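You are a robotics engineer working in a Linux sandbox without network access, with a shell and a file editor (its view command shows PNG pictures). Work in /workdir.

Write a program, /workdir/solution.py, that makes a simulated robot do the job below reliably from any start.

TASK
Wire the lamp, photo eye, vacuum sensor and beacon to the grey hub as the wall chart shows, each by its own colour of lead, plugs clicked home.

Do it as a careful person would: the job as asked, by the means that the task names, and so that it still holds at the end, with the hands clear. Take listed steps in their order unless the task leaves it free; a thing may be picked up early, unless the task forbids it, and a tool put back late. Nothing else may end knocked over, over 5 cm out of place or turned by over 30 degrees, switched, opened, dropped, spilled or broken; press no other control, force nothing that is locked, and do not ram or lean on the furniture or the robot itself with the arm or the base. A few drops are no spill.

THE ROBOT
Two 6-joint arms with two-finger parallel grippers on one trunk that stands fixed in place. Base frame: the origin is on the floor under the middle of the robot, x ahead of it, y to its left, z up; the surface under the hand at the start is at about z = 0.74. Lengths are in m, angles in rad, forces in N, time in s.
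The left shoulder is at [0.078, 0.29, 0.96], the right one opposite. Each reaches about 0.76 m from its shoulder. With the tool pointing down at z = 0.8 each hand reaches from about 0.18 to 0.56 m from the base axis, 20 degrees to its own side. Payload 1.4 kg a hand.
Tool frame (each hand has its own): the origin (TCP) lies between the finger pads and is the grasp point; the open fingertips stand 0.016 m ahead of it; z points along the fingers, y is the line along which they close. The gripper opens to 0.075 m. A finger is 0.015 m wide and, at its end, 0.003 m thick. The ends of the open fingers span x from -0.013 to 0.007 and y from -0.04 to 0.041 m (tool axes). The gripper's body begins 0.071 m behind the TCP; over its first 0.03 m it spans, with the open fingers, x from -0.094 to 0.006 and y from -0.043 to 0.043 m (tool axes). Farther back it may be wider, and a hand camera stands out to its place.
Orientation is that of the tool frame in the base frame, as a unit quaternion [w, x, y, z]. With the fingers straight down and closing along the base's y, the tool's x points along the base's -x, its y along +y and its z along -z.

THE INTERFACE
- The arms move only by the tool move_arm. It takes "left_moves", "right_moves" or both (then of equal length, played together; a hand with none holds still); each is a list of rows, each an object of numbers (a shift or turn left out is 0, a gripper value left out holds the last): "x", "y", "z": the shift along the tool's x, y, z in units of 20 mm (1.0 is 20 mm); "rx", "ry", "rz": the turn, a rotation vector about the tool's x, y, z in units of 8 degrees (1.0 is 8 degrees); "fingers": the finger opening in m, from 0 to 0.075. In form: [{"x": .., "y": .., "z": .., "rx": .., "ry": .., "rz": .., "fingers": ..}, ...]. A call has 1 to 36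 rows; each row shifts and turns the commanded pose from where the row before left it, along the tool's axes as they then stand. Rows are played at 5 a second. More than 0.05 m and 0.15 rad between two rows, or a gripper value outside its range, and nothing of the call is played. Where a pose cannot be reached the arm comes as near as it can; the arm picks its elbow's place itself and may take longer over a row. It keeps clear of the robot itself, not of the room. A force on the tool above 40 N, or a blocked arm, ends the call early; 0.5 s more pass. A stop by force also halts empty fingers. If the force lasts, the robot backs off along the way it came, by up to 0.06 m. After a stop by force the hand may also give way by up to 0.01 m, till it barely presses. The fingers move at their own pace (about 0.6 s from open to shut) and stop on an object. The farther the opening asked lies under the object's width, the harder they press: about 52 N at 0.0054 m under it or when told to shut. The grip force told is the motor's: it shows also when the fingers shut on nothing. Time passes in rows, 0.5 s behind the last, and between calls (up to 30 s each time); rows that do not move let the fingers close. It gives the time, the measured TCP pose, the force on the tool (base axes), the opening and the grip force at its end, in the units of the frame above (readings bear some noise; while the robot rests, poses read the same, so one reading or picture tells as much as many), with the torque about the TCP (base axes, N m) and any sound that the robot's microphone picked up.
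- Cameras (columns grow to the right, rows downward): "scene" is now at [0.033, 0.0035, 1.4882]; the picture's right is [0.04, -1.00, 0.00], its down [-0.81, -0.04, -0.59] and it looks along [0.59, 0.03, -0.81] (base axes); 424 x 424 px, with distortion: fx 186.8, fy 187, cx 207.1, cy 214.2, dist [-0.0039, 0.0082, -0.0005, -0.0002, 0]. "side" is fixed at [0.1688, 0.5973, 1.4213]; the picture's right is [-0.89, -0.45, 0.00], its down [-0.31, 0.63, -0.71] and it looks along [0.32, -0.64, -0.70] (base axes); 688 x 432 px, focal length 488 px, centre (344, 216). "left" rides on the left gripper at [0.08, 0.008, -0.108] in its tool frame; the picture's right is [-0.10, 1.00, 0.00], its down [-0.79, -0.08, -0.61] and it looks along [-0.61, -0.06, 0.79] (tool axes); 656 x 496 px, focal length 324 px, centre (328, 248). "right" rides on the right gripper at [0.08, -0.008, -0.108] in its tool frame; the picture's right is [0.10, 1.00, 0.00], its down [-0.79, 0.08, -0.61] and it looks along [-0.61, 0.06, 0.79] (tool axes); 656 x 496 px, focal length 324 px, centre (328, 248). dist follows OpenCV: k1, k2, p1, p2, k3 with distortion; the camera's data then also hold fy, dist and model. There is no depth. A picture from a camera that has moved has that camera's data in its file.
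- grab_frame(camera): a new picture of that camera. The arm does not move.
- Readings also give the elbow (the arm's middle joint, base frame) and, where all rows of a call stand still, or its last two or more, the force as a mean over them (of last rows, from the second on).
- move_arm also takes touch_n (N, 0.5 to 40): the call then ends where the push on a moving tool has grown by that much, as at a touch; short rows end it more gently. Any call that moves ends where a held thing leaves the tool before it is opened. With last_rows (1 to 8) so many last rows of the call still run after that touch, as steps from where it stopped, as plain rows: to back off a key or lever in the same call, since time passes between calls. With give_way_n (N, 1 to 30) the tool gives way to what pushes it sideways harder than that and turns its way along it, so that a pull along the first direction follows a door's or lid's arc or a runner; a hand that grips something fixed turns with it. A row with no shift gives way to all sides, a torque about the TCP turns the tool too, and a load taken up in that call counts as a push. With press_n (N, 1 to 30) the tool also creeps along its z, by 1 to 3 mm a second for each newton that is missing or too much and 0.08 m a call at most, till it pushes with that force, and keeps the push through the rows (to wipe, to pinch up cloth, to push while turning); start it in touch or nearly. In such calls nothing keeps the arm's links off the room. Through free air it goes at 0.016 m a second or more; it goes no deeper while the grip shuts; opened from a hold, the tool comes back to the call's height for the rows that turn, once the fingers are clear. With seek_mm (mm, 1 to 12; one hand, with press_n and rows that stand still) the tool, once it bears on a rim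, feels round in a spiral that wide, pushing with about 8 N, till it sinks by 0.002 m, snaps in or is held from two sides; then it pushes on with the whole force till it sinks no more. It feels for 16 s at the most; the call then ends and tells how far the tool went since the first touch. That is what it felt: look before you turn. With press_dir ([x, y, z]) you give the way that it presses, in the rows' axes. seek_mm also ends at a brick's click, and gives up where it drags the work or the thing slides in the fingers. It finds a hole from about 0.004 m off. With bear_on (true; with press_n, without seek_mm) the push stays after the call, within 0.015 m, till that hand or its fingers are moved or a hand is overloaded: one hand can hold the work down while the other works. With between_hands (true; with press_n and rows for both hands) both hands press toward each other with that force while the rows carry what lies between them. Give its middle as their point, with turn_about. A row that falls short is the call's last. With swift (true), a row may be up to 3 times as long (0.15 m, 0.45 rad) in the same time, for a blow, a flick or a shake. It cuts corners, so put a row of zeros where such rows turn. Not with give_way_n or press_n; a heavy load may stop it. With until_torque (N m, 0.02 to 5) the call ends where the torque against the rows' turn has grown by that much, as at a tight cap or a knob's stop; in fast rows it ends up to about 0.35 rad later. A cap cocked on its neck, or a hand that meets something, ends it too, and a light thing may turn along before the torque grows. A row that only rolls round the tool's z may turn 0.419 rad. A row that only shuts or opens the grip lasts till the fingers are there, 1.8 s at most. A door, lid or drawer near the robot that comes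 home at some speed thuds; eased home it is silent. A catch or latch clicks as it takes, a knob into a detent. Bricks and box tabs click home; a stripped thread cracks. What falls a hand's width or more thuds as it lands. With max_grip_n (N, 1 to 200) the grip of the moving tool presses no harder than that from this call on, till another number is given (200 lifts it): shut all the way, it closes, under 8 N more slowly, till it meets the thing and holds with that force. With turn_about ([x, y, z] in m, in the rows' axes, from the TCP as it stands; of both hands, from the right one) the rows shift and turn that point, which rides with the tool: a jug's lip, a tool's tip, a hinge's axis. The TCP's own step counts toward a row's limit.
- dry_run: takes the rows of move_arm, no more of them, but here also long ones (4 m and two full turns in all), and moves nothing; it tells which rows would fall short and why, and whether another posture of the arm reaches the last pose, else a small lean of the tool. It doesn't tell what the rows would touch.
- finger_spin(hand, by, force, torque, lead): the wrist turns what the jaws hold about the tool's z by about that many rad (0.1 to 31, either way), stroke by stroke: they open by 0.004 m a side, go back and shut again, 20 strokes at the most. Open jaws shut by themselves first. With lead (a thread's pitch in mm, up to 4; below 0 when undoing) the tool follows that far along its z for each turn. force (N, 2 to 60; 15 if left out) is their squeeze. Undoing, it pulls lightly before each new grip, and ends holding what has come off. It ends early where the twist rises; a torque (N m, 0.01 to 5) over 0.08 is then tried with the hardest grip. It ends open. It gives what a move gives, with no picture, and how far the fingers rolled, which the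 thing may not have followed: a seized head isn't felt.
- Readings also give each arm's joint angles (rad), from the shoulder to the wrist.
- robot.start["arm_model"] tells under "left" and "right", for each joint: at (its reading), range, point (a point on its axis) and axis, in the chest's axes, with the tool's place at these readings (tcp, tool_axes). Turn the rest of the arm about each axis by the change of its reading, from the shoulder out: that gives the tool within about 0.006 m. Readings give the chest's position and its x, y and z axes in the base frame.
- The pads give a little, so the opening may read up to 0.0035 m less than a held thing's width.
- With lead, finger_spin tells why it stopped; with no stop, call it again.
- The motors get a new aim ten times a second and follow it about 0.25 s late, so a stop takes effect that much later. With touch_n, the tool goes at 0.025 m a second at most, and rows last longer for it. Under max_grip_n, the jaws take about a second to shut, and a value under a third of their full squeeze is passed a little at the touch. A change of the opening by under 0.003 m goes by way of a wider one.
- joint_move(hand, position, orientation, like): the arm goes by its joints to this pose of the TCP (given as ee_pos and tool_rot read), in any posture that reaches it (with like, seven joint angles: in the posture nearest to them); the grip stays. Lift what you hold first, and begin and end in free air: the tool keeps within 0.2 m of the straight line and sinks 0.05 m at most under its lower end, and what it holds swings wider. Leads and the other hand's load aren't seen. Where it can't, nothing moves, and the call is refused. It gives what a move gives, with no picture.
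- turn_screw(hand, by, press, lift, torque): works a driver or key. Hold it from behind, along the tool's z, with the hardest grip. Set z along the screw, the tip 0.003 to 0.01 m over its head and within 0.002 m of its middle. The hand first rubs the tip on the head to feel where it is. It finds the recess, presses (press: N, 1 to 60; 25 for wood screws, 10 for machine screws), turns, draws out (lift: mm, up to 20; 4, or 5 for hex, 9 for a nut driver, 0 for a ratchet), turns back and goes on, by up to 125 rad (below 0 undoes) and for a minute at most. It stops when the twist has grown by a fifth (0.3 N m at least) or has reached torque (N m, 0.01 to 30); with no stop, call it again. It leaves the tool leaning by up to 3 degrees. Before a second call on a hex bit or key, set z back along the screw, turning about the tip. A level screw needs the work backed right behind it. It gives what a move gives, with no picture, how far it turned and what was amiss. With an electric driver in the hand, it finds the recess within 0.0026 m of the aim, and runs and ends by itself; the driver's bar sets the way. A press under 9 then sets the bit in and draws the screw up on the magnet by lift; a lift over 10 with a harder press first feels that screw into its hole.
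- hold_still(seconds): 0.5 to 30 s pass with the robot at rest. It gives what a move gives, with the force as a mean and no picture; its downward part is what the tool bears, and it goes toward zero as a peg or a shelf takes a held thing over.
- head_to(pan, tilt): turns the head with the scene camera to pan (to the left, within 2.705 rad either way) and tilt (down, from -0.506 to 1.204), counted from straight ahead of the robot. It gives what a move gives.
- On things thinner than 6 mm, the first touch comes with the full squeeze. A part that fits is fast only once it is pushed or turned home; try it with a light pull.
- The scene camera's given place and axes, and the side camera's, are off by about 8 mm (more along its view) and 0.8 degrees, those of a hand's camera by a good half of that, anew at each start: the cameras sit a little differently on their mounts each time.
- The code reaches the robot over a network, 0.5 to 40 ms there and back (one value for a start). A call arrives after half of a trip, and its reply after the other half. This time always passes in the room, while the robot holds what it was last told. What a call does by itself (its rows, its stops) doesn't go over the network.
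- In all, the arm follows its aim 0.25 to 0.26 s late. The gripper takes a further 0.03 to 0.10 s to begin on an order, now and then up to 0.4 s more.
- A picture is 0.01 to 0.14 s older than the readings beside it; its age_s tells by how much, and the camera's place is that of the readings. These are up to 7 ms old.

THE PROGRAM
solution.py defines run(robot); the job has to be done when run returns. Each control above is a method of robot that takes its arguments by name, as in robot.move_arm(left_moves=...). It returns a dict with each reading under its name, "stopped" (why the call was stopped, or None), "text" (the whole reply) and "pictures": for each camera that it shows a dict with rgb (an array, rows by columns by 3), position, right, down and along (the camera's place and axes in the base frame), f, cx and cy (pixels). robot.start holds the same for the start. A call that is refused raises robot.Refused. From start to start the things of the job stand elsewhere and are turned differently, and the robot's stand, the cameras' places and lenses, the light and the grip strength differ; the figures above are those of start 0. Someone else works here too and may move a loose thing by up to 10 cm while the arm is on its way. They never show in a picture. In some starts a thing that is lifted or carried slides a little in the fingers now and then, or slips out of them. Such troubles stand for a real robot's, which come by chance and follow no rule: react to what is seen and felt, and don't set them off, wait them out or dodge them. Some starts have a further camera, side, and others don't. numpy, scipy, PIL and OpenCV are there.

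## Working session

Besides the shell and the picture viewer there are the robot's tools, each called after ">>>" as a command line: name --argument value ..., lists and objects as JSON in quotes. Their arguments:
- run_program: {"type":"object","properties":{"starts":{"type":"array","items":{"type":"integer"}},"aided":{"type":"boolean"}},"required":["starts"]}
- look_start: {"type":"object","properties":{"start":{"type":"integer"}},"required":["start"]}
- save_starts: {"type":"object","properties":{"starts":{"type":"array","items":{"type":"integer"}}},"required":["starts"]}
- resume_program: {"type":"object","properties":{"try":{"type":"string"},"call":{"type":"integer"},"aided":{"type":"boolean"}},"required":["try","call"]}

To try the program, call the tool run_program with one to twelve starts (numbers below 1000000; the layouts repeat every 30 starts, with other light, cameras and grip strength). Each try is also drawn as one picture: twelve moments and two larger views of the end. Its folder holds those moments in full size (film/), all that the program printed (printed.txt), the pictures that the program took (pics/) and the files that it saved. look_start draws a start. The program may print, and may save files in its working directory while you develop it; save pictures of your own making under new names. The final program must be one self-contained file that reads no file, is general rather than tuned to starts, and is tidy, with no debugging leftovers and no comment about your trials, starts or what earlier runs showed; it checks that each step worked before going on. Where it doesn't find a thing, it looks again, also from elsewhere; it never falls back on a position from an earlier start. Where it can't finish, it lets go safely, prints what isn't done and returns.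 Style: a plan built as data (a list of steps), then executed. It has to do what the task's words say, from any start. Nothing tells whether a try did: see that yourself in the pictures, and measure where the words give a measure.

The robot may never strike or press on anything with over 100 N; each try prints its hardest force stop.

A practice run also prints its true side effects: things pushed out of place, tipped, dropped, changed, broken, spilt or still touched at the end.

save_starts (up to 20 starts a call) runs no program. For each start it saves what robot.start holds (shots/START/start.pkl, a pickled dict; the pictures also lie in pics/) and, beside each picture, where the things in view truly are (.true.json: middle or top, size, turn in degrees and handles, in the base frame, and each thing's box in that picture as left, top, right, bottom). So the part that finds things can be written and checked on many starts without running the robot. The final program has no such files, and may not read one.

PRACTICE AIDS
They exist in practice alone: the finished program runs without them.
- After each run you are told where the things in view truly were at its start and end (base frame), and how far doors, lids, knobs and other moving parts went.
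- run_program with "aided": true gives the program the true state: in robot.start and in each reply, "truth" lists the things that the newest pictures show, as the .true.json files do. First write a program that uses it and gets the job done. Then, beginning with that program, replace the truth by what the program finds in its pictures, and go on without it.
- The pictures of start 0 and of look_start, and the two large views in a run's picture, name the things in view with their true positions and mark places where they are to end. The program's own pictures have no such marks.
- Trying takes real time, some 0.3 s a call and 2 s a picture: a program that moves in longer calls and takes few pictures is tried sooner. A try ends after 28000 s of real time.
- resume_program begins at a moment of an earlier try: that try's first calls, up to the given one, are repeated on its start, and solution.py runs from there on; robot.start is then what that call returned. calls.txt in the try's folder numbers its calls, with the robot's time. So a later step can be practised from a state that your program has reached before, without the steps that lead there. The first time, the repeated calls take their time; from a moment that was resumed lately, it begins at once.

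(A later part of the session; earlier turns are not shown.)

```bash
cd /workdir; cat src/e_job.py; sed -n 295,348p src/f_job.py
```

```text
# ---------------------------------------------------------------- choosing poses

FRONT_GRIP, REAR_GRIP, GRIP_SPACING = 0.0175, -0.002, 0.0195
PICK_OPENING, PINCH_OPENING, TAKE_OPENING, RELEASE_OPENING, SHUT = 0.027, 0.013, 0.04, 0.03, 0.013
WITHDRAWAL = 0.045
OVERHANG_COST = 8
PUSHES = (11, 20, 27)
# Angles in degrees from the fingers' direction to the plug's, toward the camera, and what each costs.
PASSING_ANGLES = {-105: 0, -90: 0.1, -120: 0.25, 111: 0.45, 125: 1.3}
SHIFTING_ANGLES = {-55: 0.4, -70: 0.1, -90: 0, -120: 0.2, 60: 0.4, 90: 0.1, 115: 0.5}
PINCHING_ANGLES = {-70: 0.5, -90: 0, -110: 0.5, 70: 0.5, 90: 0, 110: 0.5}
SEATING_ANGLES = {0: 0, -8: 0.3, 15: 1.0, -15: 0.8, -28: 1.7, -40: 2.2}
# A lead keeps the bend that it lay in. Its loop falls toward the wall if the plugs are turned so as to open that bend.
SPLAYS = {"first": 1.9, "wide": 1.3, "narrow": -1.9}


@dataclass
class TableGrasp:
    """A way to have the fingers round a lying plug."""
    cost: float
    arm: Arm
    plug: Plug
    along: float
    opening: float
    angle: float
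    roll: float

    def pose(self):
        yaw = np.arctan2(self.plug.axis[1], self.plug.axis[0])
        R = grasp_axes(heading(yaw), closing_line(yaw, heading(yaw), self.roll + np.pi * (self.angle > 0)), self.angle)
        centre = np.minimum(self.plug.centre, [np.inf, np.inf, TABLE + BODY_RADIUS + 0.001])
        return centre + self.along * heading(yaw) - R @ PAD, R


def spare_room(gaps, balls, centre, growth):
    """The least gap, after an allowance that grows with the distance from the work."""
    return (gaps - growth * np.clip(norm(balls - centre) - 0.02, 0, 0.2)).min(-1)


def closing_line(yaw, axis, roll):
    level = np.cross(UP, heading(yaw))
    return level * np.cos(roll)[..., None] + np.cross(axis, level) * np.sin(roll)[..., None]


def held_angle(plug):
    return np.arctan2(plug.axis[0], plug.axis[2])


def held_along(plug):
    return (PAD - plug.centre) @ plug.axis


def plug_in_hand(colour, angle, along):
    axis = np.array([np.sin(angle), 0, np.cos(angle)])
    return Plug(colour, PAD - along * axis, axis)


def lifted(p, R):
    back = p - 0.025 * R[..., 2]
    return back + UP * np.maximum(TRAVEL_FLOOR + 0.035 - back[..., 2:], 0.02)


def table_grasp(arm, plug, along, angles, opening=PICK_OPENING):
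    """The cheapest grasp at one place along a lying plug."""
    angle, roll = np.radians(grid(list(angles), [0, 8, -8, 16, -16, 24, -24, 32, -32]))
    p, R = TableGrasp(0, arm, plug, along, opening, angle, roll).pose()
    q = arm.joints_for(p, R)
    cost = np.maximum(arm.effort(q), arm.effort(arm.joints_for(lifted(p, R), R))) + 8 * roll ** 2
    cost += np.repeat(list(angles.values()), len(angle) // len(angles))
    balls = arm_balls(arm.hand, q, opening)
    over_table = np.where(BALL_RADII > 0.006, balls[..., 2] - TABLE, 1)
    gaps = [arm.bench.distance(balls) - 0.002, arm.bench.lying_distance(balls, plug.centre), over_table]
    spare = spare_room(np.minimum.reduce(gaps) - BALL_RADII, balls, plug.centre + along * plug.axis, 0.06)
    cost += np.where(spare > -0.0035, 300 * np.maximum(0.003 - spare, 0), np.inf)
    best = cost.argmin()
    return TableGrasp(cost[best], arm, plug, along, opening, angle[best], roll[best])


def clutter(bench, plug, along, opening=PICK_OPENING):
    """The share of the ground between a plug and the outsides of the open fingers that leads cover."""
    out = np.arange(0.008, opening / 2 + 0.005, 0.001)
    s, across = grid(np.linspace(-0.007, 0.007, 8), np.r_[-out, out])
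    points = plug.centre + np.outer(along + s, plug.axis) + np.outer(across, np.cross(UP, plug.axis))
    others = bench.covered(points, [colour for colour in COLOURS if colour != plug.colour])
    return np.mean(others | bench.covered(points, [plug.colour]) & (abs(across) > 0.011))


def turn_wanted(arm, q, name):
    """How far the plug that the arm holds in this socket is still to be turned about the vertical.

    A lead leaves the hand toward the camera. Its splay counts from the robot's side, away from the other socket.
    """
    bench = arm.bench
    splay = SPLAYS["first" if bench.partner(name) not in bench.plugged else "narrow" if bench.narrow(name) else "wide"]
    x, base = forward(arm.hand, q)[1][..., 0], SIDE[arm.hand] * q[..., 0]
    return np.pi + np.sign(bench.span(name)[1]) * splay - base - (np.arctan2(x[..., 1], x[..., 0]) - base) % (2 * np.pi)


def seating_pose(arm, held, name):
    """The cheapest turn of the hand about the plug in this socket: cost and tool axes."""
    bench, socket = arm.bench, arm.bench.sockets[name]
    upright = Rotation.align_vectors([-UP], [held.axis])[0].as_matrix()
    R = turn(np.outer(np.arange(72) * np.pi / 36, UP)) @ upright
    p = socket + SEATED * UP - R @ held.centre
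    q, above = arm.joints_for(p, R), arm.joints_for(p + 0.06 * UP, R)
    cost = np.maximum(arm.effort(q), arm.effort(above)) - 0.1 * norm(q - arm.joints)
    if bench.cramped:
        awry = abs(turn_wanted(arm, q, name))
        cost += np.interp(awry, [0, 0.35, 0.9, 2, 6], [0, 0.25, 0.7 if bench.narrow(name) else 1.8, 2.5, 5])
    else:
        cost += 0.1 * R[:, 0, 0]
    spare = np.minimum.reduce([spare_room(arm.room(at, RELEASE_OPENING), arm_balls(arm.hand, at, RELEASE_OPENING), socket, 0.06)
                               for at in (q, above)])
    cost += np.where(spare > 0.002, 100 * np.maximum(0.01 - spare, 0), np.inf)
    # A push is an aim far below the hand, and the robot takes no aim that lies in its own body.
    pushing = arm_balls(arm.hand, arm.sprung(arm.readings_at(q), PUSHES[1], held.centre), SHUT)
    cost += np.clip(70 * (BALL_RADII + 0.003 - box_distance(pushing, *PLATFORM)).max(-1), 0, 2)
    return cost.min(), R[cost.argmin()]


def plan_stroke(arm, way):
    """Tool poses a tenth of a radian apart that turn the held plug about the vertical, and which is the present one."""
    p, R = arm.pose
    centre, turns = p + R @ arm.held.centre, turn(np.outer(way * np.arange(-8, 9) / 10, UP))
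    places, axes = centre + turns @ (p - centre), turns @ R
    q = arm.joints_for(places, axes)
    spare = spare_room(arm.room(q, RELEASE_OPENING), arm_balls(arm.hand, q, RELEASE_OPENING), centre, 0.06)
    free = (arm.margin(q) > 0.05) & (spare > min(0.002, spare[8] - 0.001))
    back, on = (np.cumprod(side).sum() for side in (free[7::-1], free[9:]))
    return list(zip(places, axes))[8 - back:9 + on], back


def seating_costs(arm, sockets):
    """For each angle at which the arm could hold a plug to seat it in one of the sockets, the cost."""
    costs = {angle: cost + min(seating_pose(arm, plug_in_hand(None, np.radians(angle), REAR_GRIP), name)[0] + extra
                               for name, extra in sockets.items()) for angle, cost in SEATING_ANGLES.items()}
    return {angle: cost for angle, cost in costs.items() if np.isfinite(cost)}


def passing_costs(arms, sockets):
    """For each giver and angle at which it could hold a plug, the extra cost of getting it seated by the other hand."""
    def misfit(giving, taking):
        return np.inf if giving > 0 and (taking > 0 or giving + taking < 110) else 0.025 * abs(abs(giving) + taking - 108)

    table = []
    for giver in arms:
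        seating = seating_costs(giver.other, sockets).items()
        table.append([cost + min((onward + misfit(angle, other) for other, onward in seating), default=np.inf)
                      for angle, cost in PASSING_ANGLES.items()])
    return {giver: dict(zip(PASSING_ANGLES, costs - np.min(table, initial=10))) for giver, costs in zip(arms, table)}


def with_turning(costs, giver, plug):
    """Plugs are passed on pointing to the giver's side; turning one that way drags its lead about, or even twists it."""
    turning = np.arccos(np.clip(plug.axis @ heading(np.radians(-70 * SIDE[giver.hand])), -1, 1))
    return {angle: cost + 0.4 * turning + 2 * (angle > 0) * max(turning - 1.3, 0) for angle, cost in costs.items()}


def taking_way(p, R):
    """The taker comes down on the lead from above, then forward along it."""
    return [p - 0.05 * R[..., 2] + 0.05 * UP, p - 0.04 * R[..., 2] + 0.006 * UP, p - 0.022 * R[..., 2], p]


def plan_passing(giver, sockets):
    """The giver's posture, and the taker's place along the plug, angle and line of closing; None if there is no way.

    The giver stays steep, so that the lead cannot come to lie on it.
    """
    bench, taker, held = giver.bench, giver.other, giver.held
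    now, angles = held.moved(*giver.pose), seating_costs(taker, sockets)
    along = min(REAR_GRIP, held_along(held) - GRIP_SPACING - 0.002 * (held_angle(held) > 0))
    if not angles or along < -0.009:
        return None
    behind, y, z, yaw, dip = grid([0.02, 0.07, 0.12, 0.17], np.linspace(-0.16, 0.16, 5), [0.89, 0.92, 0.95],
                                  np.radians(np.arange(0, 360, 15)), np.radians([0, 10, 20, 30, 40]))
    place, axis = np.c_[bench.hub[0] + behind, y, z], heading(yaw) * np.cos(dip)[:, None] - np.outer(np.sin(dip), UP)
    rolls = np.radians(np.arange(-45, 46, 15)) + np.pi * (held_angle(held) > 0)
    R = grasp_axes(axis[:, None], closing_line(yaw[:, None], axis[:, None], rolls), held_angle(held))
    giving, leaving = (giver.joints_for(place[:, None] - R @ (held.centre + back * UP), R) for back in (0, WITHDRAWAL))
    giving_cost = giver.effort(giving) + np.where(R[..., 2, 2] < -0.62, 1.5 * R[..., 2, 2], np.inf)
    giving_cost += (3 * norm((place - now.centre)[:, :2]) + 5 * abs(z - 0.925) + 6 * np.maximum(0.11 - behind, 0)
                    + 0.3 * np.arccos(np.clip(heading(yaw) @ now.axis, -1, 1)))[:, None]
    good = np.isfinite(giving_cost).any(1) & bench.within_reach(held.colour, place, axis)
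    place, axis, yaw, giving, leaving, giving_cost = (values[good] for values in (place, axis, yaw, giving, leaving, giving_cost))
    tilt, angle = np.radians(grid([0, 15, -15, 30, -30, 180, 165, 195, 150, 210], list(angles)))
    R = grasp_axes(axis[:, None], closing_line(yaw[:, None], axis[:, None], tilt), angle)
    way = [taker.joints_for(p, R) for p in taking_way((place + along * axis)[:, None] - R @ PAD, R)]
    taking_cost = np.maximum(taker.effort(way[0]), taker.effort(way[-1])) + 1.5 * R[..., 2, 2] + 1.5 * np.sin(tilt) ** 2
    taking_cost += np.tile(list(angles.values()), len(tilt) // len(angles)) + (1 if bench.cramped else -0.25) * R[..., 2, 0]
    taking_cost += 4 * abs(np.sin(tilt)) * (R[..., 2, 0] > 0.85)
    cost = giving_cost[:, :, None] + taking_cost[:, None] + 2 * (angle > 0) * (held_angle(held) > 0)
    choices = np.argwhere(np.isfinite(cost))
    choices = choices[np.argsort(cost[tuple(choices.T)])]
    stages = [(giving, SHUT, way[-1], SHUT), *((q, RELEASE_OPENING, way[-1], SHUT) for q in (giving, leaving)),
              *((giving, SHUT, q, TAKE_OPENING) for q in way[::-1])]
    for batch in np.array_split(choices[:40000], 100):
        for offering, giver_width, taking, taker_width in stages:
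            k, g, t = batch.T
            mine, theirs = arm_balls(giver.hand, offering[k, g], giver_width), arm_balls(taker.hand, taking[k, t], taker_width)
            room = np.minimum(bench.distance(mine, True), bench.distance(theirs, True)) - BALL_RADII
            batch = batch[(spare_room(gaps_between(mine, theirs), mine, place[k, None], 0.12) > 0.0025) & (room.min(-1) > 0.012)]
        for k, g, t in batch:
            return giving[k, g], along, angle[t], R[k, t, :, 1]
    return None


def plan_laying(arm, sockets, tries):
    """Where to lay the held plug so that it is easy to pick up for passing on, even if its lead pushes it astray."""
    bench, now = arm.bench, arm.held.moved(*arm.pose)
    givers = passing_costs((arm, arm.other), sockets)
    angle = np.degrees(held_angle(arm.held))
    angles = {np.copysign(np.clip(abs(angle), 58, 125), angle): 0}
    options, caution = [], min(1 + tries / 2, 3)
    for x, y, yaw in zip(*grid([0.08, 0.12, 0.16], np.linspace(-0.2, 0.2, 9), np.arange(12) * np.pi / 6)):
        plug = Plug(now.colour, np.array([bench.hub[0] + x, y, TABLE + BODY_RADIUS]), heading(yaw))
        grasp = table_grasp(arm, plug, held_along(arm.held), angles)
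        if np.isfinite(grasp.cost) and bench.within_reach(plug.colour, plug.centre, plug.axis):
            grasp.cost += 3 * norm(plug.centre - now.centre) + 0.5 * np.arccos(np.clip(plug.axis @ now.axis, -1, 1))
            grasp.cost += 12 * max((now.centre - plug.centre) @ now.axis, 0)
            grasp.cost += crowding(bench, plug.centre + 0.01 * plug.axis, plug.colour)
            strayed = Plug(plug.colour, plug.centre + [0.02 * caution, 0, 0], unit(plug.axis + [0.15 * caution, 0, 0]))
            grasp.cost += caution * min(8, *(table_grasp(giver, strayed, FRONT_GRIP, with_turning(costs, giver, plug)).cost
                                             for giver, costs in givers.items()))
            options.append(grasp)
    return min(options, key=lambda grasp: grasp.cost, default=None)


def plan_hanging(arm, socket):
    """The postures that hoist a lead by one plug and lower the other plug onto an open place of the table."""
    bench = arm.bench
    places = np.transpose(grid(bench.hub[0] + np.r_[0.1, 0.14], socket[1] + np.r_[-0.18, -0.12, 0.12, 0.18], [TABLE]))
    yaw, dip = grid(np.arange(-4, 5) * np.pi / 8, [-0.3, 0, 0.3])
    R = turn(np.outer(yaw, UP)) @ turn(np.outer(dip - np.pi / 2, [0, 1, 0])) @ FINGERS_DOWN
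    hangers = np.array([0 * places + socket + 0.5 * UP, places + 0.55 * UP, places + 0.3 * UP])
    q = arm.joints_for(hangers[:, :, None] + 0.07 * R[:, :, 2], R)
    cost = np.where(arm.travel_gap(q, SHUT) > 0.02, arm.effort(q), np.inf).sum(0)
    cost += np.array([[crowding(bench, place, arm.held.colour) + 4 * abs(place[1])] for place in places])
    k, j = np.unravel_index(cost.argmin(), cost.shape)
    return q[:, k, j] if np.isfinite(cost[k, j]) else []


def plan_swinging(arm, pinch, socket):
    """The cost and the tool poses for turning a pinched lead round its plug, away from the robot."""
    share = np.linspace(0, 1, 13)[:, None, None]
    first, way, lean = grid(np.r_[-0.4, 0, 0.4, 2.74, 3.14, 3.54], [1, -1], [0, 0.2, -0.2])
    bearing = np.arctan2(*(pinch - socket)[1::-1])
    yaws = share * (way * (-way * bearing % (2 * np.pi)))[:, None] * UP
    swings = turn(yaws.reshape(-1, 3)).reshape(*yaws.shape, 3)
    R = turn(np.outer(lean, [0, 1, 0])) @ swings @ turn(np.outer(first, UP)) @ FINGERS_DOWN
    rise = np.sin(np.pi * share)
    p = socket + swings @ (pinch - socket) * (1 - rise * [0.3, 0.3, 0]) + 0.012 * rise * UP
    q, above = arm.joints_for(p, R), arm.joints_for(p + 0.07 * UP, R)
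    free = np.cumprod((np.minimum(arm.margin(q), arm.margin(above)) > 0.07) & (arm.room(q, 0.02).min(-1) > 0), 0)
    cost = 0.2 * abs(np.sin(first)) + abs(lean) - 0.3 * free.sum(0) + 0.1 * norm(q[0] - arm.joints)
    cost = np.where(free[6], cost, np.inf)
    best = cost.argmin()
    return cost[best], arm, list(zip(p[:, best], R[:, best]))[:free[:, best].sum()]


def crowding(bench, place, colour):
    """A cost for the other leads round and above a place on the table."""
    around = place + np.arange(0.004, 0.04, 0.004)[:, None, None] * CIRCLE
    others = [other for other in COLOURS if other != colour]
    return 15 * bench.covered(around, others).mean() + OVERHANG_COST * bench.overhang(place)
                    break
            if best < 0.45 or giver.width < GRIP_RANGE[0]:
                raise Setback(f"the {taker.hand} camera does not make out the offered plug")
            p, R = taking_pose(plug)
            taker.settle(p - 0.014 * R[:, 2], R, 0.003, R[:, 2], 0.006)
            taker.settle(p, R, 0.0011, R[:, 1], 0.001)
            if not taker.take(plug) and taker.width > GRIP_RANGE[1]:
                taker.grip(TAKE_OPENING)
                taker.settle(p - 0.004 * plug.axis, R, 0.0011, R[:, 1], 0.001)
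                taker.take(plug.moved(-0.002 * plug.axis, np.eye(3)))
            if not taker.held:
                raise Setback(f"the {taker.hand} fingers did not close on the plug alone")
        except Setback:
            taker.grip(TAKE_OPENING)
            taker.slide(behind, R)
            taker.slide(above, R, 0.02)
            raise
        giver.held = None
        giver.grip(RELEASE_OPENING)
        p, R = giver.pose
        giver.slide(p - WITHDRAWAL * R[:, 2], R, 0.015)
        giver.park()

    # ---- seating it

    def seat(self, arm, name, R):
        bench = self.bench

        def over(place, height):
            axes = Rotation.align_vectors([-UP], [R @ arm.held.axis])[0].as_matrix() @ R
            return place + (PIN_END + height) * UP - axes @ arm.held.centre, axes

        def look():
            view = arm.look(learn=True)
            arm.check_held(view)
            if (R @ arm.held.axis)[2] > -0.98:
                raise Setback("the plug has turned in the fingers")
            return find_ring(view, bench.sockets[name], 0.008)

        arm.other.park()
        above = [arm.joints_for(*over(bench.sockets[name], height)) for height in (0.1, 0.075, 0.05)]
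        arm.travel(next((q for q in above if arm.margin(q) > 0.07), above[-1]), rest=0)
        arm.slide(*over(bench.sockets[name], 0.04), 0.016)
        sight = unit(R @ (arm.held.centre - nominal_mount(arm.hand)[0]))
        aside = unit(R[:, 0] * [1, 1, 0]) * (-0.02 if sight[2] < -0.93 else 0)
        for offset in (aside, 0.018 * R[:, 1], -0.018 * R[:, 1]):
            arm.slide(*over(bench.sockets[name] + offset, 0.02), 0.016, rest=1)
            if (ring := look()) is not None:
                break
        else:
            ring = bench.sockets[name]
        obstructed = False
        for reach, doubt in ((0.009, 0), (0.012, 0.002), (0.012, -0.002)):
            if obstructed:
```

```bash
cd /workdir; cat src/c_world.py; cat dev/hi4.py; cat dev/hi3.py
```

```text
# ---------------------------------------------------------------- the bench

# The bolted row, from the hub's middle: each socket's offset along y and its height over the table.
ROW = {"lamp": (0.3, 0.04), "eye": (0.185, 0.04), "X1": (0.075, 0.0325), "X2": (0.025, 0.0325),
       "X3": (-0.025, 0.0325), "X4": (-0.075, 0.0325), "vacuum": (-0.19, 0.0365), "beacon": (-0.307, 0.0305)}
# How far the housing under a socket reaches to the right and to the left.
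HOUSINGS = {"lamp": (0.04, 0.04), "eye": (0.023, 0.023), "X2": (0.126, 0.076), "vacuum": (0.034, 0.034),
            "beacon": (0.086, 0.036)}
TOWER = np.array([-0.012, -0.055, 0.0])
WALL_BEHIND, EDGE_BEFORE, WALL_RIGHT, SHELF_LEFT = 0.305, 0.07, 0.59, 0.52
PLATFORM_EDGE = np.array([0.158, 0.0, 0.85])
PLATFORM = ([-0.3, -0.445, 0.785], PLATFORM_EDGE + [0.005, 0.445, 0.008])
HEAD_POLE = ([-0.1, -0.07, 0.8], [0.08, 0.07, 1.7])
TRAVEL_FLOOR, OVER_LEADS = 0.8, 0.87
LEAD_REACH, LOOP_LENGTH, LOOP_HEIGHT = 0.29, 0.37, 0.8


class Calibration:
    """Estimates the sockets' places together with each arm's errors from sightings of the rings.

    An arm has six joint offsets, six sags under load, a shift of its tool and a turn of its camera.
    """

    ARM_MEAN = np.r_[[0] * 9, [0.01] * 3, [0] * 6]
    ARM_SPREAD = np.r_[[0.035] * 6, 1e-5, 0.002, 0.003, 0.01, 0.015, 0.03, [0.0015] * 3, [0.003] * 3]
    JOINT_PLAY, PIXEL_NOISE = 0.0025, 0.4
    PART = {"left": slice(0, 18), "right": slice(18, 36)}

    def __init__(self):
        row = np.array([[0.33, 0.04 + y, TABLE + z] for y, z in ROW.values()])
        swing = np.cross(UP, row - row.mean(0)).ravel()
        self.spread = np.diag(np.r_[self.ARM_SPREAD, self.ARM_SPREAD, [0.002, 0.002, 0.0015] * len(ROW)] ** 2)
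        self.spread[36:, 36:] += np.tile(np.diag([0.12, 0.1, 0.001]) ** 2, (len(ROW), len(ROW)))
        self.spread[36:, 36:] += 0.02 ** 2 * np.outer(swing, swing)
        self.prior = np.r_[self.ARM_MEAN, self.ARM_MEAN, row.ravel()]
        self.prior_weight = np.linalg.inv(self.spread)
        self.state = self.prior.copy()
        self.mounts = {hand: nominal_mount(hand) for hand in SIDE}
        self.sightings = []

    @property
    def sockets(self):
        return dict(zip(ROW, self.state[36:].reshape(-1, 3)))

    def joint_error(self, hand, q):
        errors = self.state[self.PART[hand]]
        return errors[:6] + errors[6:12] * gravity_torque(hand, q)

    def tool_shift(self, hand):
        return self.state[self.PART[hand]][12:15]

    def poses(self, hand, q, state):
        """The true poses of the tool and its camera at these joint readings."""
        errors = state[..., self.PART[hand]]
        p, R = forward(hand, q + errors[..., :6] + errors[..., 6:12] * gravity_torque(hand, q))
        p, carrier = p + apply(R, errors[..., 12:15]), R @ turn(errors[..., 15:])
        return (p, R), (p + carrier @ self.mounts[hand][0], carrier @ self.mounts[hand][1])

    def predict(self, hand, q, focal):
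        """Where the rings show from the picture's middle, how that varies with the state, and its noise."""
        states = self.state + 1e-6 * np.eye(len(self.state) + 1, len(self.state), -1)
        place, axes = self.poses(hand, q, states)[1]
        local = (states[:, 36:].reshape(len(states), -1, 3) - place[:, None]) @ axes
        pixels = (focal * local[..., :2] / np.maximum(local[..., 2:], 0.02)).reshape(len(states), -1)
        J = (pixels[1:] - pixels[0]).T / 1e-6
        play = self.JOINT_PLAY * J[:, self.PART[hand]][:, :6]
        return pixels[0], J, play @ play.T + self.PIXEL_NOISE ** 2 * np.eye(len(J))

    def match(self, hand, q, view):
        """Tell which ring in the picture is which socket; empty unless one reading is clearly the best."""
        spots = ring_spots(view) - view.middle
        expected, J, noise = self.predict(hand, q, view.focal)
        spread = J @ self.spread @ J.T + noise
        spread += np.diag(2 + 5e-4 * np.diag(spread))

        def surprise(pairs):
            rows = pixel_rows(pairs)
            miss = spots[list(pairs.values())].ravel() - expected[rows]
            return miss @ np.linalg.solve(spread[np.ix_(rows, rows)], miss)

        near = np.flatnonzero(norm(expected.reshape(-1, 2)) < 2 * view.focal)
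        options = [pair for pair in itertools.product(near, range(len(spots))) if surprise(dict([pair])) < 16]
        readings = []
        for seed in options:
            pairs = dict([seed])
            while more := [{**pairs, k: j} for k, j in options if k not in pairs and j not in pairs.values()]:
                grown = min(more, key=surprise)
                if surprise(grown) > surprise(pairs) + 14:
                    break
                pairs = grown
            readings.append((12 * len(pairs) - surprise(pairs), pairs))
        merit, best = max(readings, key=lambda reading: reading[0], default=(0, {}))
        rival = max((other for other, pairs in readings if not pairs.items() & best.items()), default=0)
        return {k: spots[j] for k, j in best.items()} if len(best) >= 3 and merit > rival + 7 else {}

    def add(self, hand, q, focal, rings):
        self.sightings.append((hand, q, focal, pixel_rows(rings), np.ravel(list(rings.values()))))
        for _ in range(4 if len(self.sightings) < 25 else 1):
            weight, pull = self.prior_weight.copy(), self.prior_weight @ (self.prior - self.state)
            for *shot, rows, seen in self.sightings:
                expected, J, noise = self.predict(*shot)
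                miss, trust = seen - expected[rows], np.linalg.inv(noise[np.ix_(rows, rows)])
                trust /= np.sqrt(1 + miss @ trust @ miss / (3 * len(rows)))
                weight += J[rows].T @ trust @ J[rows]
                pull += J[rows].T @ trust @ miss
            self.spread = np.linalg.inv(weight)
            self.state = self.state + self.spread @ pull


def pixel_rows(rings):
    return [2 * ring + k for ring in rings for k in (0, 1)]


@dataclass
class Bench:
    """What is known of the bench: the row, the plugs that stand in it, and what was last seen and heard."""
    calibration: Calibration = field(default_factory=Calibration)
    chart: dict = field(default_factory=dict)
    plugged: dict = field(default_factory=dict)
    lying: list = field(default_factory=list)
    views: list = field(default_factory=list)
    overhung: list = field(default_factory=list)
    heard: Counter = field(default_factory=Counter)

    @property
    def sockets(self):
        return self.calibration.sockets

    @property
    def hub(self):
        return (self.sockets["X2"] + self.sockets["X3"]) / 2

    @property
    def standoff(self):
        """How far the row is from the robot's platform."""
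        return self.hub[0] - PLATFORM_EDGE[0]

    @property
    def cramped(self):
        """Whether a loop of lead that falls toward the robot can come to rest on it."""
        return self.standoff < LOOP_LENGTH / 2

    def partner(self, name):
        """The socket that this one is to be wired to."""
        return next(end for ends in self.chart.values() if name in ends for end in ends if end != name)

    def span(self, name):
        return self.sockets[self.partner(name)] - self.sockets[name]

    def narrow(self, name):
        """Whether this socket is so near its partner that their lead stands in a tall loop."""
        return norm(self.span(name)) < LOOP_LENGTH / 2

    def from_hub(self, points):
        """How far points are behind the hub, and to its left along the row."""
        left = unit((self.sockets["lamp"] - self.sockets["beacon"]) * [1, 1, 0])
        return (points - self.hub) @ np.transpose([np.cross(left, UP), left])

    def housing_distance(self, points, names=HOUSINGS):
        return np.minimum.reduce([box_distance(points - self.sockets[name], [-0.047, -HOUSINGS[name][0], -0.1],
                                               [0.023, HOUSINGS[name][1], 0]) for name in names])

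    def tower_distance(self, points):
        foot = self.sockets["beacon"] + TOWER
        return segment_distance(points, foot, foot + 0.065 * UP) - 0.018

    def plugged_distance(self, points, height=0.04):
        gaps = [segment_distance(points, self.sockets[name], self.sockets[name] + height * UP) for name in self.plugged]
        return np.minimum.reduce(gaps + [np.ones(points.shape[:-1])]) - BODY_RADIUS

    def distance(self, points, travelling=False):
        """How far points are from all that is fixed, the table aside. Travel also keeps over the leads."""
        gaps = [box_distance(points, *PLATFORM), box_distance(points, *HEAD_POLE)]
        gaps += [segment_distance(points - arm_base(hand), -0.11 * UP, 0.03 * UP) - 0.064 for hand in SIDE]
        if not self.calibration.sightings:
            return np.minimum.reduce(gaps + [points[..., 2] - 0.85, 0.51 - points[..., 0], 0.46 - abs(points[..., 1])])
        gaps += [-box_distance(self.from_hub(points), [-1, -WALL_RIGHT], [WALL_BEHIND, SHELF_LEFT]), self.tower_distance(points)]
        if travelling:
            return np.minimum.reduce(gaps + [points[..., 2] - TRAVEL_FLOOR, self.plugged_distance(points, 0.05) - 0.023])
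        return np.minimum.reduce(gaps + [self.housing_distance(points), self.plugged_distance(points)])

    def in_the_open(self, view, places):
        """Whether places are on the table, with nothing coloured that is fixed between them and the camera."""
        sight = places[:, None] + unit(view.place - places)[:, None] * np.arange(-0.01, 0.2, 0.005)[:, None]
        gaps = [self.housing_distance(sight, ("lamp", "eye", "vacuum")) + 0.003,
                self.tower_distance(sight), self.plugged_distance(sight) - 0.003]
        on_table = box_distance(self.from_hub(places), [-EDGE_BEFORE, -WALL_RIGHT], [WALL_BEHIND + 0.01, 0.47]) < 0
        return on_table & (np.minimum.reduce(gaps).min(1) > 0)

    def plug_places(self, view, colour):
        places = thick_places(view, colour)
        return places[self.in_the_open(view, places)]

    def note(self, view):
        """Bring what is known of the loose plugs up to date, and give those that this view shows."""
        self.views = self.views[-11:] + [view]
        seen = [plug for colour in COLOURS for plug in find_lying(view, colour, self.plug_places(view, colour))]
        kept = [old for old in self.lying if all(norm(old.centre - new.centre) > 0.012 for new in seen)
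                and self.covered(old.centre + 0.004 * CIRCLE, [old.colour]).any()]
        self.lying = []
        for colour in COLOURS:
            loose = 2 - list(self.plugged.values()).count(colour)
            self.lying += [plug for plug in seen + kept if plug.colour == colour][:loose]
        self.overhung = [self.under_loop(colour) for colour in self.chart if list(self.plugged.values()).count(colour) == 2]
        return seen

    def under_loop(self, colour):
        """Places over which a connected lead hangs, or that it encloses with the row."""
        ends = np.array([self.sockets[name] + PLUG_TOP for name in self.chart[colour]])
        middle = ends.mean(0) * [1, 1, 0] + LOOP_HEIGHT * UP
        places = middle + np.transpose(grid(np.arange(0.04, 0.2, 0.003), np.arange(-0.2, 0.2, 0.003), [0]))
        places = places[(norm(places[:, None] - ends).sum(1) < LOOP_LENGTH) & self.covered(places, [colour])]
        return np.linspace(middle + 0 * places, places, 12).reshape(-1, 3)

    def overhang(self, place):
        """From 0 to 1, how likely fingers that come down on this place are to pass through a loop."""
        gap = min((norm((under - place)[:, :2]).min(initial=1) for under in self.overhung), default=1)
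        return np.interp(gap, [0.008, 0.03], [1, 0])

    def note_unplugged(self, name):
        """An empty socket accounts for one of the pops that were heard."""
        del self.plugged[name]
        self.heard -= Counter(pop=1)

    def covered(self, points, colours=COLOURS):
        """Whether a lead lay at each of these points when it was last in sight."""
        answer = np.zeros(points.shape[:-1], bool)
        for view in self.views:
            pixels = view.project(points)
            shown = (sample(view.free, pixels, 0) > 0) & (unit(view.place - points)[..., 2] > 0.5)
            answer = np.where(shown, sum(sample(view.mask[colour], pixels, 0) for colour in colours) > 0, answer)
        return answer

    def lying_distance(self, points, apart_from):
        """How far points are from the loose plugs, save the one at the given place."""
        gaps = [segment_distance(points, plug.centre - 0.009 * plug.axis, plug.centre + 0.02 * plug.axis)
                for plug in self.lying if norm(plug.centre - apart_from) > 0.006]
        return np.minimum.reduce(gaps + [np.ones(points.shape[:-1])]) - BODY_RADIUS

    def within_reach(self, colour, centres, axes):
        """Whether the lead is long enough for its loose plug to be at these poses."""
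        fixed = [self.sockets[name] + 0.08 * UP for name, lead in self.plugged.items() if lead == colour]
        return norm(centres - 0.06 * axes - fixed[0]) < LEAD_REACH if fixed else np.ones(centres.shape[:-1], bool)
from vw import *
from sol import *
from mont import mont
ims=[]
for run,name in zip(sys.argv[1::2],sys.argv[2::2]):
    R=recs(run); b=bench(R[-1]); s=b.sockets[name]; out=[]; crops=[]
    for r in R:
        if name not in r[9]: continue
        if norm(r[3]-s)>0.33: continue
        v=view(run,r); x=plug_rise(v,r[9][name],s)
        if x is not None:
            out.append('%d:%.1f(%.0f)'%(r[1],1000*x,100*norm(v.place-s)))
            if norm(v.place-s)<0.2:
                c=v.project(s+0.015*UP); u=unit(v.project(s+0.02*UP)-c); k=3600/v.scale(s)
                M=cv2.getRotationMatrix2D(tuple(map(float,c)),float(np.degrees(np.arctan2(u[0],-u[1]))),float(k)); M[:,2]+=np.array([60,80])-c
                im=cv2.warpAffine(pic(run,r[1])['rgb'][:,:,::-1],M,(120,170),flags=cv2.INTER_CUBIC); cv2.putText(im,'%d %.1f'%(r[1],1000*x),(2,12),0,.45,(255,0,255)); crops.append(im)
    print(run,name,*out)
    ims+=[crops[int(k)] for k in np.linspace(0,len(crops)-1,10)]
mont(ims,'/tmp/m.png',10,1.1)
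from l2 import *
for run in ['051_start317','050_start281','051_start312','051_start305','051_start308','051_start324','051_start310','051_start328']:
    job=state(run,10000); b=job.bench; out=[]
    for s in ([0,.7,-.7],[0,-.7,-.7],[.5,.5,-.7],[.5,-.5,-.7]):
        row=[]
        for names in (DEVICES[:2],PORTS,DEVICES[2:]):
            m=np.mean([b.sockets[n] for n in names],0)+SEATED*UP; o=[]
            for a in job.arms:
                with suppress(Setback): o.append((*a.best_viewpoint(m,0.26,np.array(s)),a.hand))
            c,q,h=min(o,key=lambda x:x[0]); p,R=forward(h,q); d=R@CLEAR_SIGHT
            row.append('%s%2.0f/%4.0f z%2.0f'%(h[0],np.degrees(np.arccos(-d[2])),np.degrees(np.arctan2(d[1],d[0])),100*(arm_balls(h,q,OPEN)[:,2]-BALL_RADII).min()))
        out.append(' '.join(row))
    print(b.hub[:2].round(2),' | '.join(out))
```

```bash
cd /workdir; cat dev/hook.py; cat dev/vw.py; grep -n "def plug_rise" -A42 src/b_vision.py; ls; ls runs 2>/dev/null | tail -15
```

```text
# ======== dev hooks
import sys, time, traceback, functools, pickle
np.set_printoptions(precision=4, suppress=True, linewidth=200)
sys.stdout=open('log.txt','w',buffering=1)
G={'truth':None,'n':0,'t':0,'t0':time.time(),'depth':0}
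WR=open('wrench.txt','w',buffering=1)
def L(*a): print('%4d %5.0f %5.0f '%(G['n'],G['t'],time.time()-G['t0'])+'  '*G['depth'],*a)
def mm(v): return np.round(np.asarray(v)*1000,1)
def fmt(a):
    if isinstance(a,Arm): return a.hand
    if isinstance(a,(str,dict)): return str(a)
    if isinstance(a,(float,np.floating)): return '%.3f'%a
    if isinstance(a,np.ndarray) and a.size<7: return str(a.round(3))
    return '.'
def trace(cls,name):
    f=getattr(cls,name)
    def g(self,*a,**k):
        L('>',name,*map(fmt,a)); G['depth']+=1
        try: return f(self,*a,**k)
        finally: G['depth']-=1
    setattr(cls,name,g)
for n in 'find_row calibrate pick put_down pass_over seat let_go connect search drag inspect read_chart recover press_again tidy swing_away wind_away hang_out'.split():
    if hasattr(Wiring,n): trace(Wiring,n)
def after(obj,name,cb):
    isd=isinstance(obj,dict); f=obj[name] if isd else getattr(obj,name)
    def g(*a,**k):
        r=f(*a,**k); cb(r,*a,**k); return r
    if isd: obj[name]=g
    else: setattr(obj,name,g)
def terr(plug):
    T=[t for t in G['truth'] or [] if t['name']==plug.colour+' plug']
    if not T: return ''
    c=plug.centre+0.003*plug.axis; t=min(T,key=lambda t:norm(c-t['centre']))
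    return 'err %s tilt %.0f/%s'%(mm(c-t['centre']).round(),np.degrees(np.arccos(-plug.axis[2])),t.get('tilt'))
def draw(view,plug,tag,ok=True):
    im=view.rgb.copy(); u=view.project(plug.centre).round().astype(int); o=np.clip(u-70,0,[656-140,496-140]); im=cv2.resize(im[o[1]:o[1]+140,o[0]:o[0]+140],None,fx=3,fy=3,interpolation=cv2.INTER_CUBIC)
    for a in list(plug_outline(view,plug.centre,plug.axis)[0])+[view.project(plug.centre+PIN_END*plug.axis)]: cv2.circle(im,tuple(np.round((a-o)*3+1).astype(int).tolist()),2,(255,255,255) if ok else (255,0,255),-1)
    cv2.putText(im,'%d %s'%(G['n'],tag),(4,16),0,.5,(255,255,255)); cv2.imwrite('d%04d_%s.jpg'%(G['n'],tag),im[:,:,::-1])
def cb_fit(r,view,start,prior,frame,ps,as_):
    if start is not prior or as_[0]<.2:
        G['fit']=r; draw(view,r[0],'fit',r[1]>.45); L('fit share %.2f'%r[1],'moved',mm(r[0].centre-prior.centre),terr(r[0]),'SLID' if start is prior else '')
        pickle.dump(('fit',G['n'],prior.__dict__,r[0].__dict__,r[1]),PK); PK.flush()
after(globals(),'fit_plug',cb_fit)
PK=open('views.pkl','wb')
def cb_look(v,a,learn=False): pickle.dump(('view',G['n'],a.hand,v.place,v.axes,v.tool,a.width,G['truth'],a.calibration.state,dict(a.bench.plugged)),PK); PK.flush()
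after(Arm,'look',cb_look)
after(globals(),'fit_mount',lambda r,h,s:L('mount',mm(r[0][0]-nominal_mount(h)[0]),'share %.2f'%r[1]))
after(Arm,'check_held',lambda r,arm,v:L('held',arm.hand,'a %.1f s %.1f off %.1f w %.1f'%(np.degrees(held_angle(arm.held)),1000*(PAD-arm.held.centre)@arm.held.axis,1000*np.cross(arm.held.axis,PAD-arm.held.centre)[1],arm.width*1000)))
def cb_ly(r,s,v):
    if G.get('col'): L('seen',''.join(p.colour[0] for p in r),*['%s yaw %.0f oh %.1f %s'%(p.centre.round(3),np.degrees(np.arctan2(p.axis[1],p.axis[0])),s.overhang(p.centre+.01*p.axis),terr(p)) for p in r if p.colour==G['col']])
after(Bench,'note',cb_ly)
_hov=Wiring.hover
def hov(g): L('grasp',g.arm.hand,'cost %.1f s %.1f open %.0f a %.0f roll %.0f'%(g.cost,g.along*1000,g.opening*1000,np.degrees(g.angle),np.degrees(g.roll)),g.plug.centre.round(3),'oh %.1f'%g.arm.bench.overhang(g.plug.centre+.01*g.plug.axis)); _hov(g)
Wiring.hover=staticmethod(hov)
after(Wiring,'read_chart',lambda r,s:L('chart',s.bench.chart))
_adv=Wiring.advance
def adv(s,c,*a): G['col']=c; return _adv(s,c,*a)
Wiring.advance=adv
after(Arm,'exert',lambda r,a,f,p:L('exert','%.1f'%(0-f),'F',a.force.round(1),'pin',mm(a.pose[0]+a.pose[1]@p-min(a.bench.sockets.values(),key=lambda s:norm(s-a.pose[0]))),'tilt %.1f'%np.degrees(np.arccos(-(a.pose[1]@a.held.axis)[2]))))
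after(Arm,'grip',lambda r,a,w:L('grip',a.hand,'w %.1f'%(a.width*1000),'F',a.force.round(1),'at',a.pose[0].round(3),'z',a.pose[1][:,2].round(2)) if w==0 else 0)
_anc=Arm.anchor
def anc(a):
    if a.astray: lag=a.lag; p=a.reading()[0]; _anc(a); L('anchor',a.hand,'lag',mm(lag),'moved',mm(a.reading()[0]-p),'REFUSED' if a.astray else '')
Arm.anchor=anc
after(Arm,'rub',lambda r,a,p,R,x,c:L('rub','F',a.force.round(1),'pin',mm(a.pose[0]+a.pose[1]@c+PIN_LENGTH*UP-min(a.bench.sockets.values(),key=lambda s:norm(s-a.pose[0])))))
def cb_cal(r,s,h):
    c=s.bench.calibration; x=c.state[c.PART[h]]; L('cal',np.degrees(x[:6]).round(1),np.degrees(x[7:12]).round(2),mm(x[12:15]),np.degrees(x[15:]).round(2),'hub',s.bench.hub,[len(x[3])//2 for x in c.sightings])
after(Wiring,'calibrate',cb_cal)
def endaim(a,rows):
    p,R=a.aim
    for r in rows: p=p+R@np.array([r.get(c,0) for c in 'xyz'])*.02; R=R@turn(np.array([r.get('r'+c,0) for c in 'xyz'])*np.radians(8))
    return p,R
CAP=1200
_set=Arm.settle; FR=FRICTION.copy(); ST=open('settle.txt','w',buffering=1)
def settle(a,p,R,tol,way,slack,steps=6):
    n=G['n']; m0=p-a.pose[0]; _set(a,p,R,tol,way,slack,steps); m=p-a.pose[0]
    print(n,G['n']-n,tol*1000+(steps%6)*10,mm(norm(m0)),mm(norm(m-way*(m@way))),mm(m@way),file=ST)
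Arm.settle=settle
class Spy:
    def __init__(s,r): s.r=r; s.start=r.start; s.Refused=r.Refused
    def __getattr__(s,n):
        def f(**k):
            if G['n']>=CAP or time.time()-G['t0']>2100: raise KeyboardInterrupt
            r=getattr(s.r,n)(**k); G['n']+=1; G['t']=r.get('time',G['t'])
            if n=='grab_frame': G['truth']=r.get('truth')
            else:
                x=[l for l in r['text'].split('\n') if not l.startswith(('left_','right_','left joints','right joints','time','chest','head','stops so','hardest press'))]
                if x: L('TEXT',x)
                for a in G['job'].arms:
                    if a.hand+'_moves' in k: print(G['n'],SIDE[a.hand],*r[a.hand+'_joint angles'],*inverse(a.hand,*endaim(a,k[a.hand+'_moves'])).round(4),*r.get(a.hand+'_mean force',r[a.hand+'_force']),*r[a.hand+'_wrist_torque'],r[a.hand+'_width'],file=WR)
            return r
        return f
after(Wiring,'__init__',lambda r,s,robot:G.update(job=s))
_run=run
def run(robot):
    try: _run(Spy(robot))
    except BaseException: traceback.print_exc(file=sys.stdout)
    L('END',G['job'].missing(),G['job'].bench.plugged); cb_cal(0,G['job'],'left'); cb_cal(0,G['job'],'right'); L(mm(np.array(list(G['job'].bench.sockets.values()))-G['job'].bench.hub).T)
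after(Wiring,'loops_on_robot',lambda r,s:L('on robot',*[(c,mm(p).round()) for c,p in r]))
after(Arm,'draw',lambda r,a,pl,w=None:L('draw',mm(a.aim[0]-a.reading()[0]),a.hand,r,'of',len(pl),'at',a.pose[0].round(3),'x',a.pose[1][:,0].round(2),'F',a.force.round(1)))
_tw=Wiring.twist
def tw(a,x):
    L('> twist',a.hand,'%.0f'%np.degrees(x)); _tw(a,x); L('twisted F',a.force.round(1),'T',a.reply[a.hand+'_wrist_torque'],'lag',mm(a.lag))
Wiring.twist=staticmethod(tw)
def side():
    if 'side' in G['job'].arms[0].robot.start['pictures'] or G.get('side'):
        try: G['job'].arms[0].robot.grab_frame(camera='side')
        except Exception: pass
SIDEPICS=False
after(Wiring,'seat',lambda *a: SIDEPICS and side())
after(Wiring,'inspect',lambda r,s:L('rises',*['%s %.1f'%(n,1000*x) for n,x in r.items()]))
after(globals(),'plug_rise',lambda r,v,c,s:r is not None and L('rise',c,'%.3f'%s[1],'%.1f'%(1000*r),unit(s-v.place).round(1)))
_wp=Wiring.wipe
def wp(a,p,R,b): L('> wipe',a.hand,'%.1f'%b); _wp(a,p,R,b)
Wiring.wipe=staticmethod(wp)
import sys,pickle,numpy as np
sys.path.insert(0,'/workdir/dev')
from pv import pic
import sol
def recs(run,kind='view'):
    f=open(f'/workdir/runs/{run}/views.pkl','rb'); out=[]
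    while True:
        try: r=pickle.load(f)
        except Exception: return out
        if r[0]==kind: out.append(r)
def view(run,r):
    v=sol.View(pic(run,r[1]),r[3],r[4]); v.hide_hand(*r[5],r[6]); return v
def bench(r):
    b=sol.Bench(); b.calibration.state=r[8]; b.calibration.sightings=[1]; b.plugged=r[9]; return b
283:def plug_rise(view, colour, socket):
284-    """How far the plug in a socket stands above its home, judged against the ring; None if this view cannot tell."""
285-    home = socket + SEATED * UP
286-    if not (0.45 < unit(view.place - home)[2] < 0.88 and norm(view.place - home) < 0.36 and view.shows(home[None]).all()):
287-        return None
288-    plug, share = track_plug(view, Plug(colour, home, -UP), 0.008, 0, [0.003] * 3, [0.02] * 3)
289-    if share < 0.6 or (ring := find_ring(view, socket, 0.004, 0.33)) is None:
290-        return None
291-    sight = plug.centre - view.place
292-    return (view.place - home)[2] + sight[2] * dot((ring - view.place)[:2], sight[:2]) / dot(sight[:2], sight[:2])
293-
294-
295-def thick_places(view, colour):
296-    """Places on the table in front of which this colour shows about as thick as a plug."""
297-    thickness = cv2.distanceTransform(view.mask[colour] & view.free, cv2.DIST_L2, 5)
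298-    rows, columns = np.nonzero(thickness > 2.5)
299-    places = view.on_level(np.c_[columns, rows], TABLE + BODY_RADIUS)
300-    ratio = thickness[rows, columns] / (BODY_RADIUS * view.scale(places))
301-    return thinned(places[(ratio > 0.7) & (ratio < 2.2) & (unit(view.place - places)[:, 2] > 0.4)], 0.002)
302-
303-
304-def find_lying(view, colour, seeds):
305-    """Plugs of one colour that lie flat on the table at some of these places."""
306-    if not len(seeds):
307-        return []
308-    scores = np.array([plug_scores(view, colour, seeds, axis, 0.0016) for axis in CIRCLE])
309-    best, plugs = scores.max(0), []
310-    while best.max() > 0.45:
311-        index = best.argmax()
312-        guesses = [Plug(colour, seeds[index], way * CIRCLE[scores[:, index].argmax()]) for way in (1, -1)]
313-        fits = [fit_plug(view, guess, guess, np.eye(3), *LYING_SPREADS) for guess in guesses]
314-        merits = [share + plug_scores(view, colour, plug.centre, plug.axis, 0.0016) for plug, share in fits]
315-        plug = fits[np.argmax(merits)][0]
316-        if max(merits) > 1.2 and all(norm(plug.centre - other.centre) > 0.011 for other in plugs):
317-            plugs.append(plug)
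318-        best[norm(seeds - seeds[index]) < 0.011] = 0
319-    return plugs
320-
321-
322-def find_cable(view, colour):
323-    """Places on the table where a lead runs straight with nothing beside it, and its directions there."""
324-    mask = view.mask[colour] & view.free
325-    thickness = cv2.distanceTransform(mask, cv2.DIST_L2, 5)
__pycache__
dev
pics
runs
shots
solution.py
src
src_v1
src_v10
src_v11
src_v12
src_v13
src_v2
src_v3
src_v4
src_v5
src_v6
src_v7
src_v8
src_v9
start0
052_start312
053_start312
054_start324
055_start331
055_start337
055_start339
055_start341
055_start346
055_start347
055_start348
055_start353
055_start354
055_start355
055_start357
055_start359
```

```bash
cd /workdir; for d in runs/055_*; do echo -n "${d:14} "; grep -h " rises " $d/log.txt | cut -c18-; done; grep -h " rise " runs/055_start357/log.txt | tail -16;  grep -h " rise " runs/055_start331/log.txt | tail -16; ls runs/055_start357 | grep -v jpg
```

```text
331  rises lamp -0.8 X2 0.2 X3 0.6 beacon 0.2 X1 -0.6 eye -0.4 vacuum 0.6 X4 -0.8
337  rises lamp -0.7 X2 2.0 X3 0.5 beacon -0.3 X1 0.3 eye -0.1 vacuum 0.4 X4 1.7
339  rises lamp -1.0 X2 -0.1 X3 -0.4 beacon -1.4 X1 -1.2 eye -0.8 vacuum -0.5 X4 -0.1
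341  rises X2 1.7 X3 -0.6 beacon 2.5 X1 -0.6 eye -1.2 vacuum -0.5 X4 -1.1 lamp 0.3
346  rises lamp -1.0 X2 0.2 X3 0.6 beacon -0.5 X1 -0.6 eye -0.5 vacuum -2.0 X4 -1.4
347  rises X3 -0.1 beacon -0.2 lamp 0.1 X2 -0.3 X1 -0.5 eye -0.0 vacuum 0.4 X4 0.9
348  rises lamp -0.9 X2 -0.3 X3 -0.6 beacon -1.3 X1 -1.2 eye -1.3 vacuum -0.5 X4 -0.9
353  rises lamp -1.1 X2 -0.4 X3 0.1 beacon -1.0 X1 -0.8 eye -1.0 vacuum -0.4 X4 0.1
354  rises X2 -0.1 lamp -0.8 X3 -0.2 beacon -0.7 X1 -1.7 eye -0.7 X4 -1.9 vacuum -0.6
355  rises X2 0.1 lamp -0.9 X3 0.2 beacon -0.8 X1 0.0 eye -0.8 X4 -1.3 vacuum -0.3
357  rises lamp -0.4 X2 1.1 X3 0.2 beacon -0.5 X1 -0.3 eye -0.5 vacuum 0.0 X4 1.5
359  rises lamp 0.6 X2 1.7 X3 1.6 beacon 1.9 X1 -0.3 eye -0.2 vacuum 0.3 X4 -1.3
 630   849  1221    rise red 0.389 -1.8 [ 0.   0.7 -0.7]
 630   849  1221    rise yellow 0.274 0.1 [ 0.   0.5 -0.9]
 633   856  1226    rise red 0.114 1.9 [ 0.   0.7 -0.7]
 633   856  1226    rise green 0.064 0.4 [ 0.   0.6 -0.8]
 635   858  1229    rise green -0.217 -0.5 [ 0.   0.5 -0.9]
 635   858  1229    rise blue -0.100 1.0 [ 0.   0.8 -0.7]
 638   863  1233    rise red 0.389 1.0 [ 0.4 -0.3 -0.9]
 638   863  1233    rise yellow 0.274 -1.0 [ 0.3 -0.6 -0.7]
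 640   866  1236    rise red 0.114 0.3 [-0.  -0.6 -0.8]
 640   866  1236    rise green 0.065 -0.0 [ 0.  -0.7 -0.7]
 640   866  1236    rise yellow 0.164 -0.3 [-0.  -0.5 -0.9]
 640   866  1236    rise blue 0.015 1.5 [ 0.  -0.8 -0.7]
 642   869  1238    rise blue -0.100 -0.9 [-0.  -0.5 -0.9]
 555   721  1110    rise red 0.272 -0.6 [ 0.   0.7 -0.7]
 555   721  1110    rise yellow 0.157 -0.7 [ 0.   0.5 -0.9]
 557   723  1112    rise green -0.053 0.8 [ 0.   0.6 -0.8]
 557   723  1112    rise yellow 0.047 0.5 [ 0.   0.8 -0.7]
 557   723  1112    rise blue -0.103 -0.8 [ 0.   0.5 -0.9]
 559   726  1115    rise green -0.336 0.2 [ 0.   0.5 -0.9]
 559   726  1115    rise blue -0.218 1.4 [ 0.   0.7 -0.7]
 562   731  1120    rise red 0.271 -1.0 [ 0.  -0.5 -0.9]
 562   731  1120    rise yellow 0.156 -0.0 [ 0.  -0.7 -0.7]
 564   734  1122    rise red -0.003 0.2 [ 0.  -0.6 -0.8]
 564   734  1122    rise green -0.053 0.5 [ 0.  -0.7 -0.7]
 564   734  1122    rise yellow 0.046 -1.8 [ 0.  -0.5 -0.9]
 566   736  1125    rise blue -0.218 -0.1 [ 0.  -0.5 -0.8]
calls.txt
film
film.png
log.txt
pics
printed.txt
settle.txt
solution.py
views.pkl
wrench.txt
```

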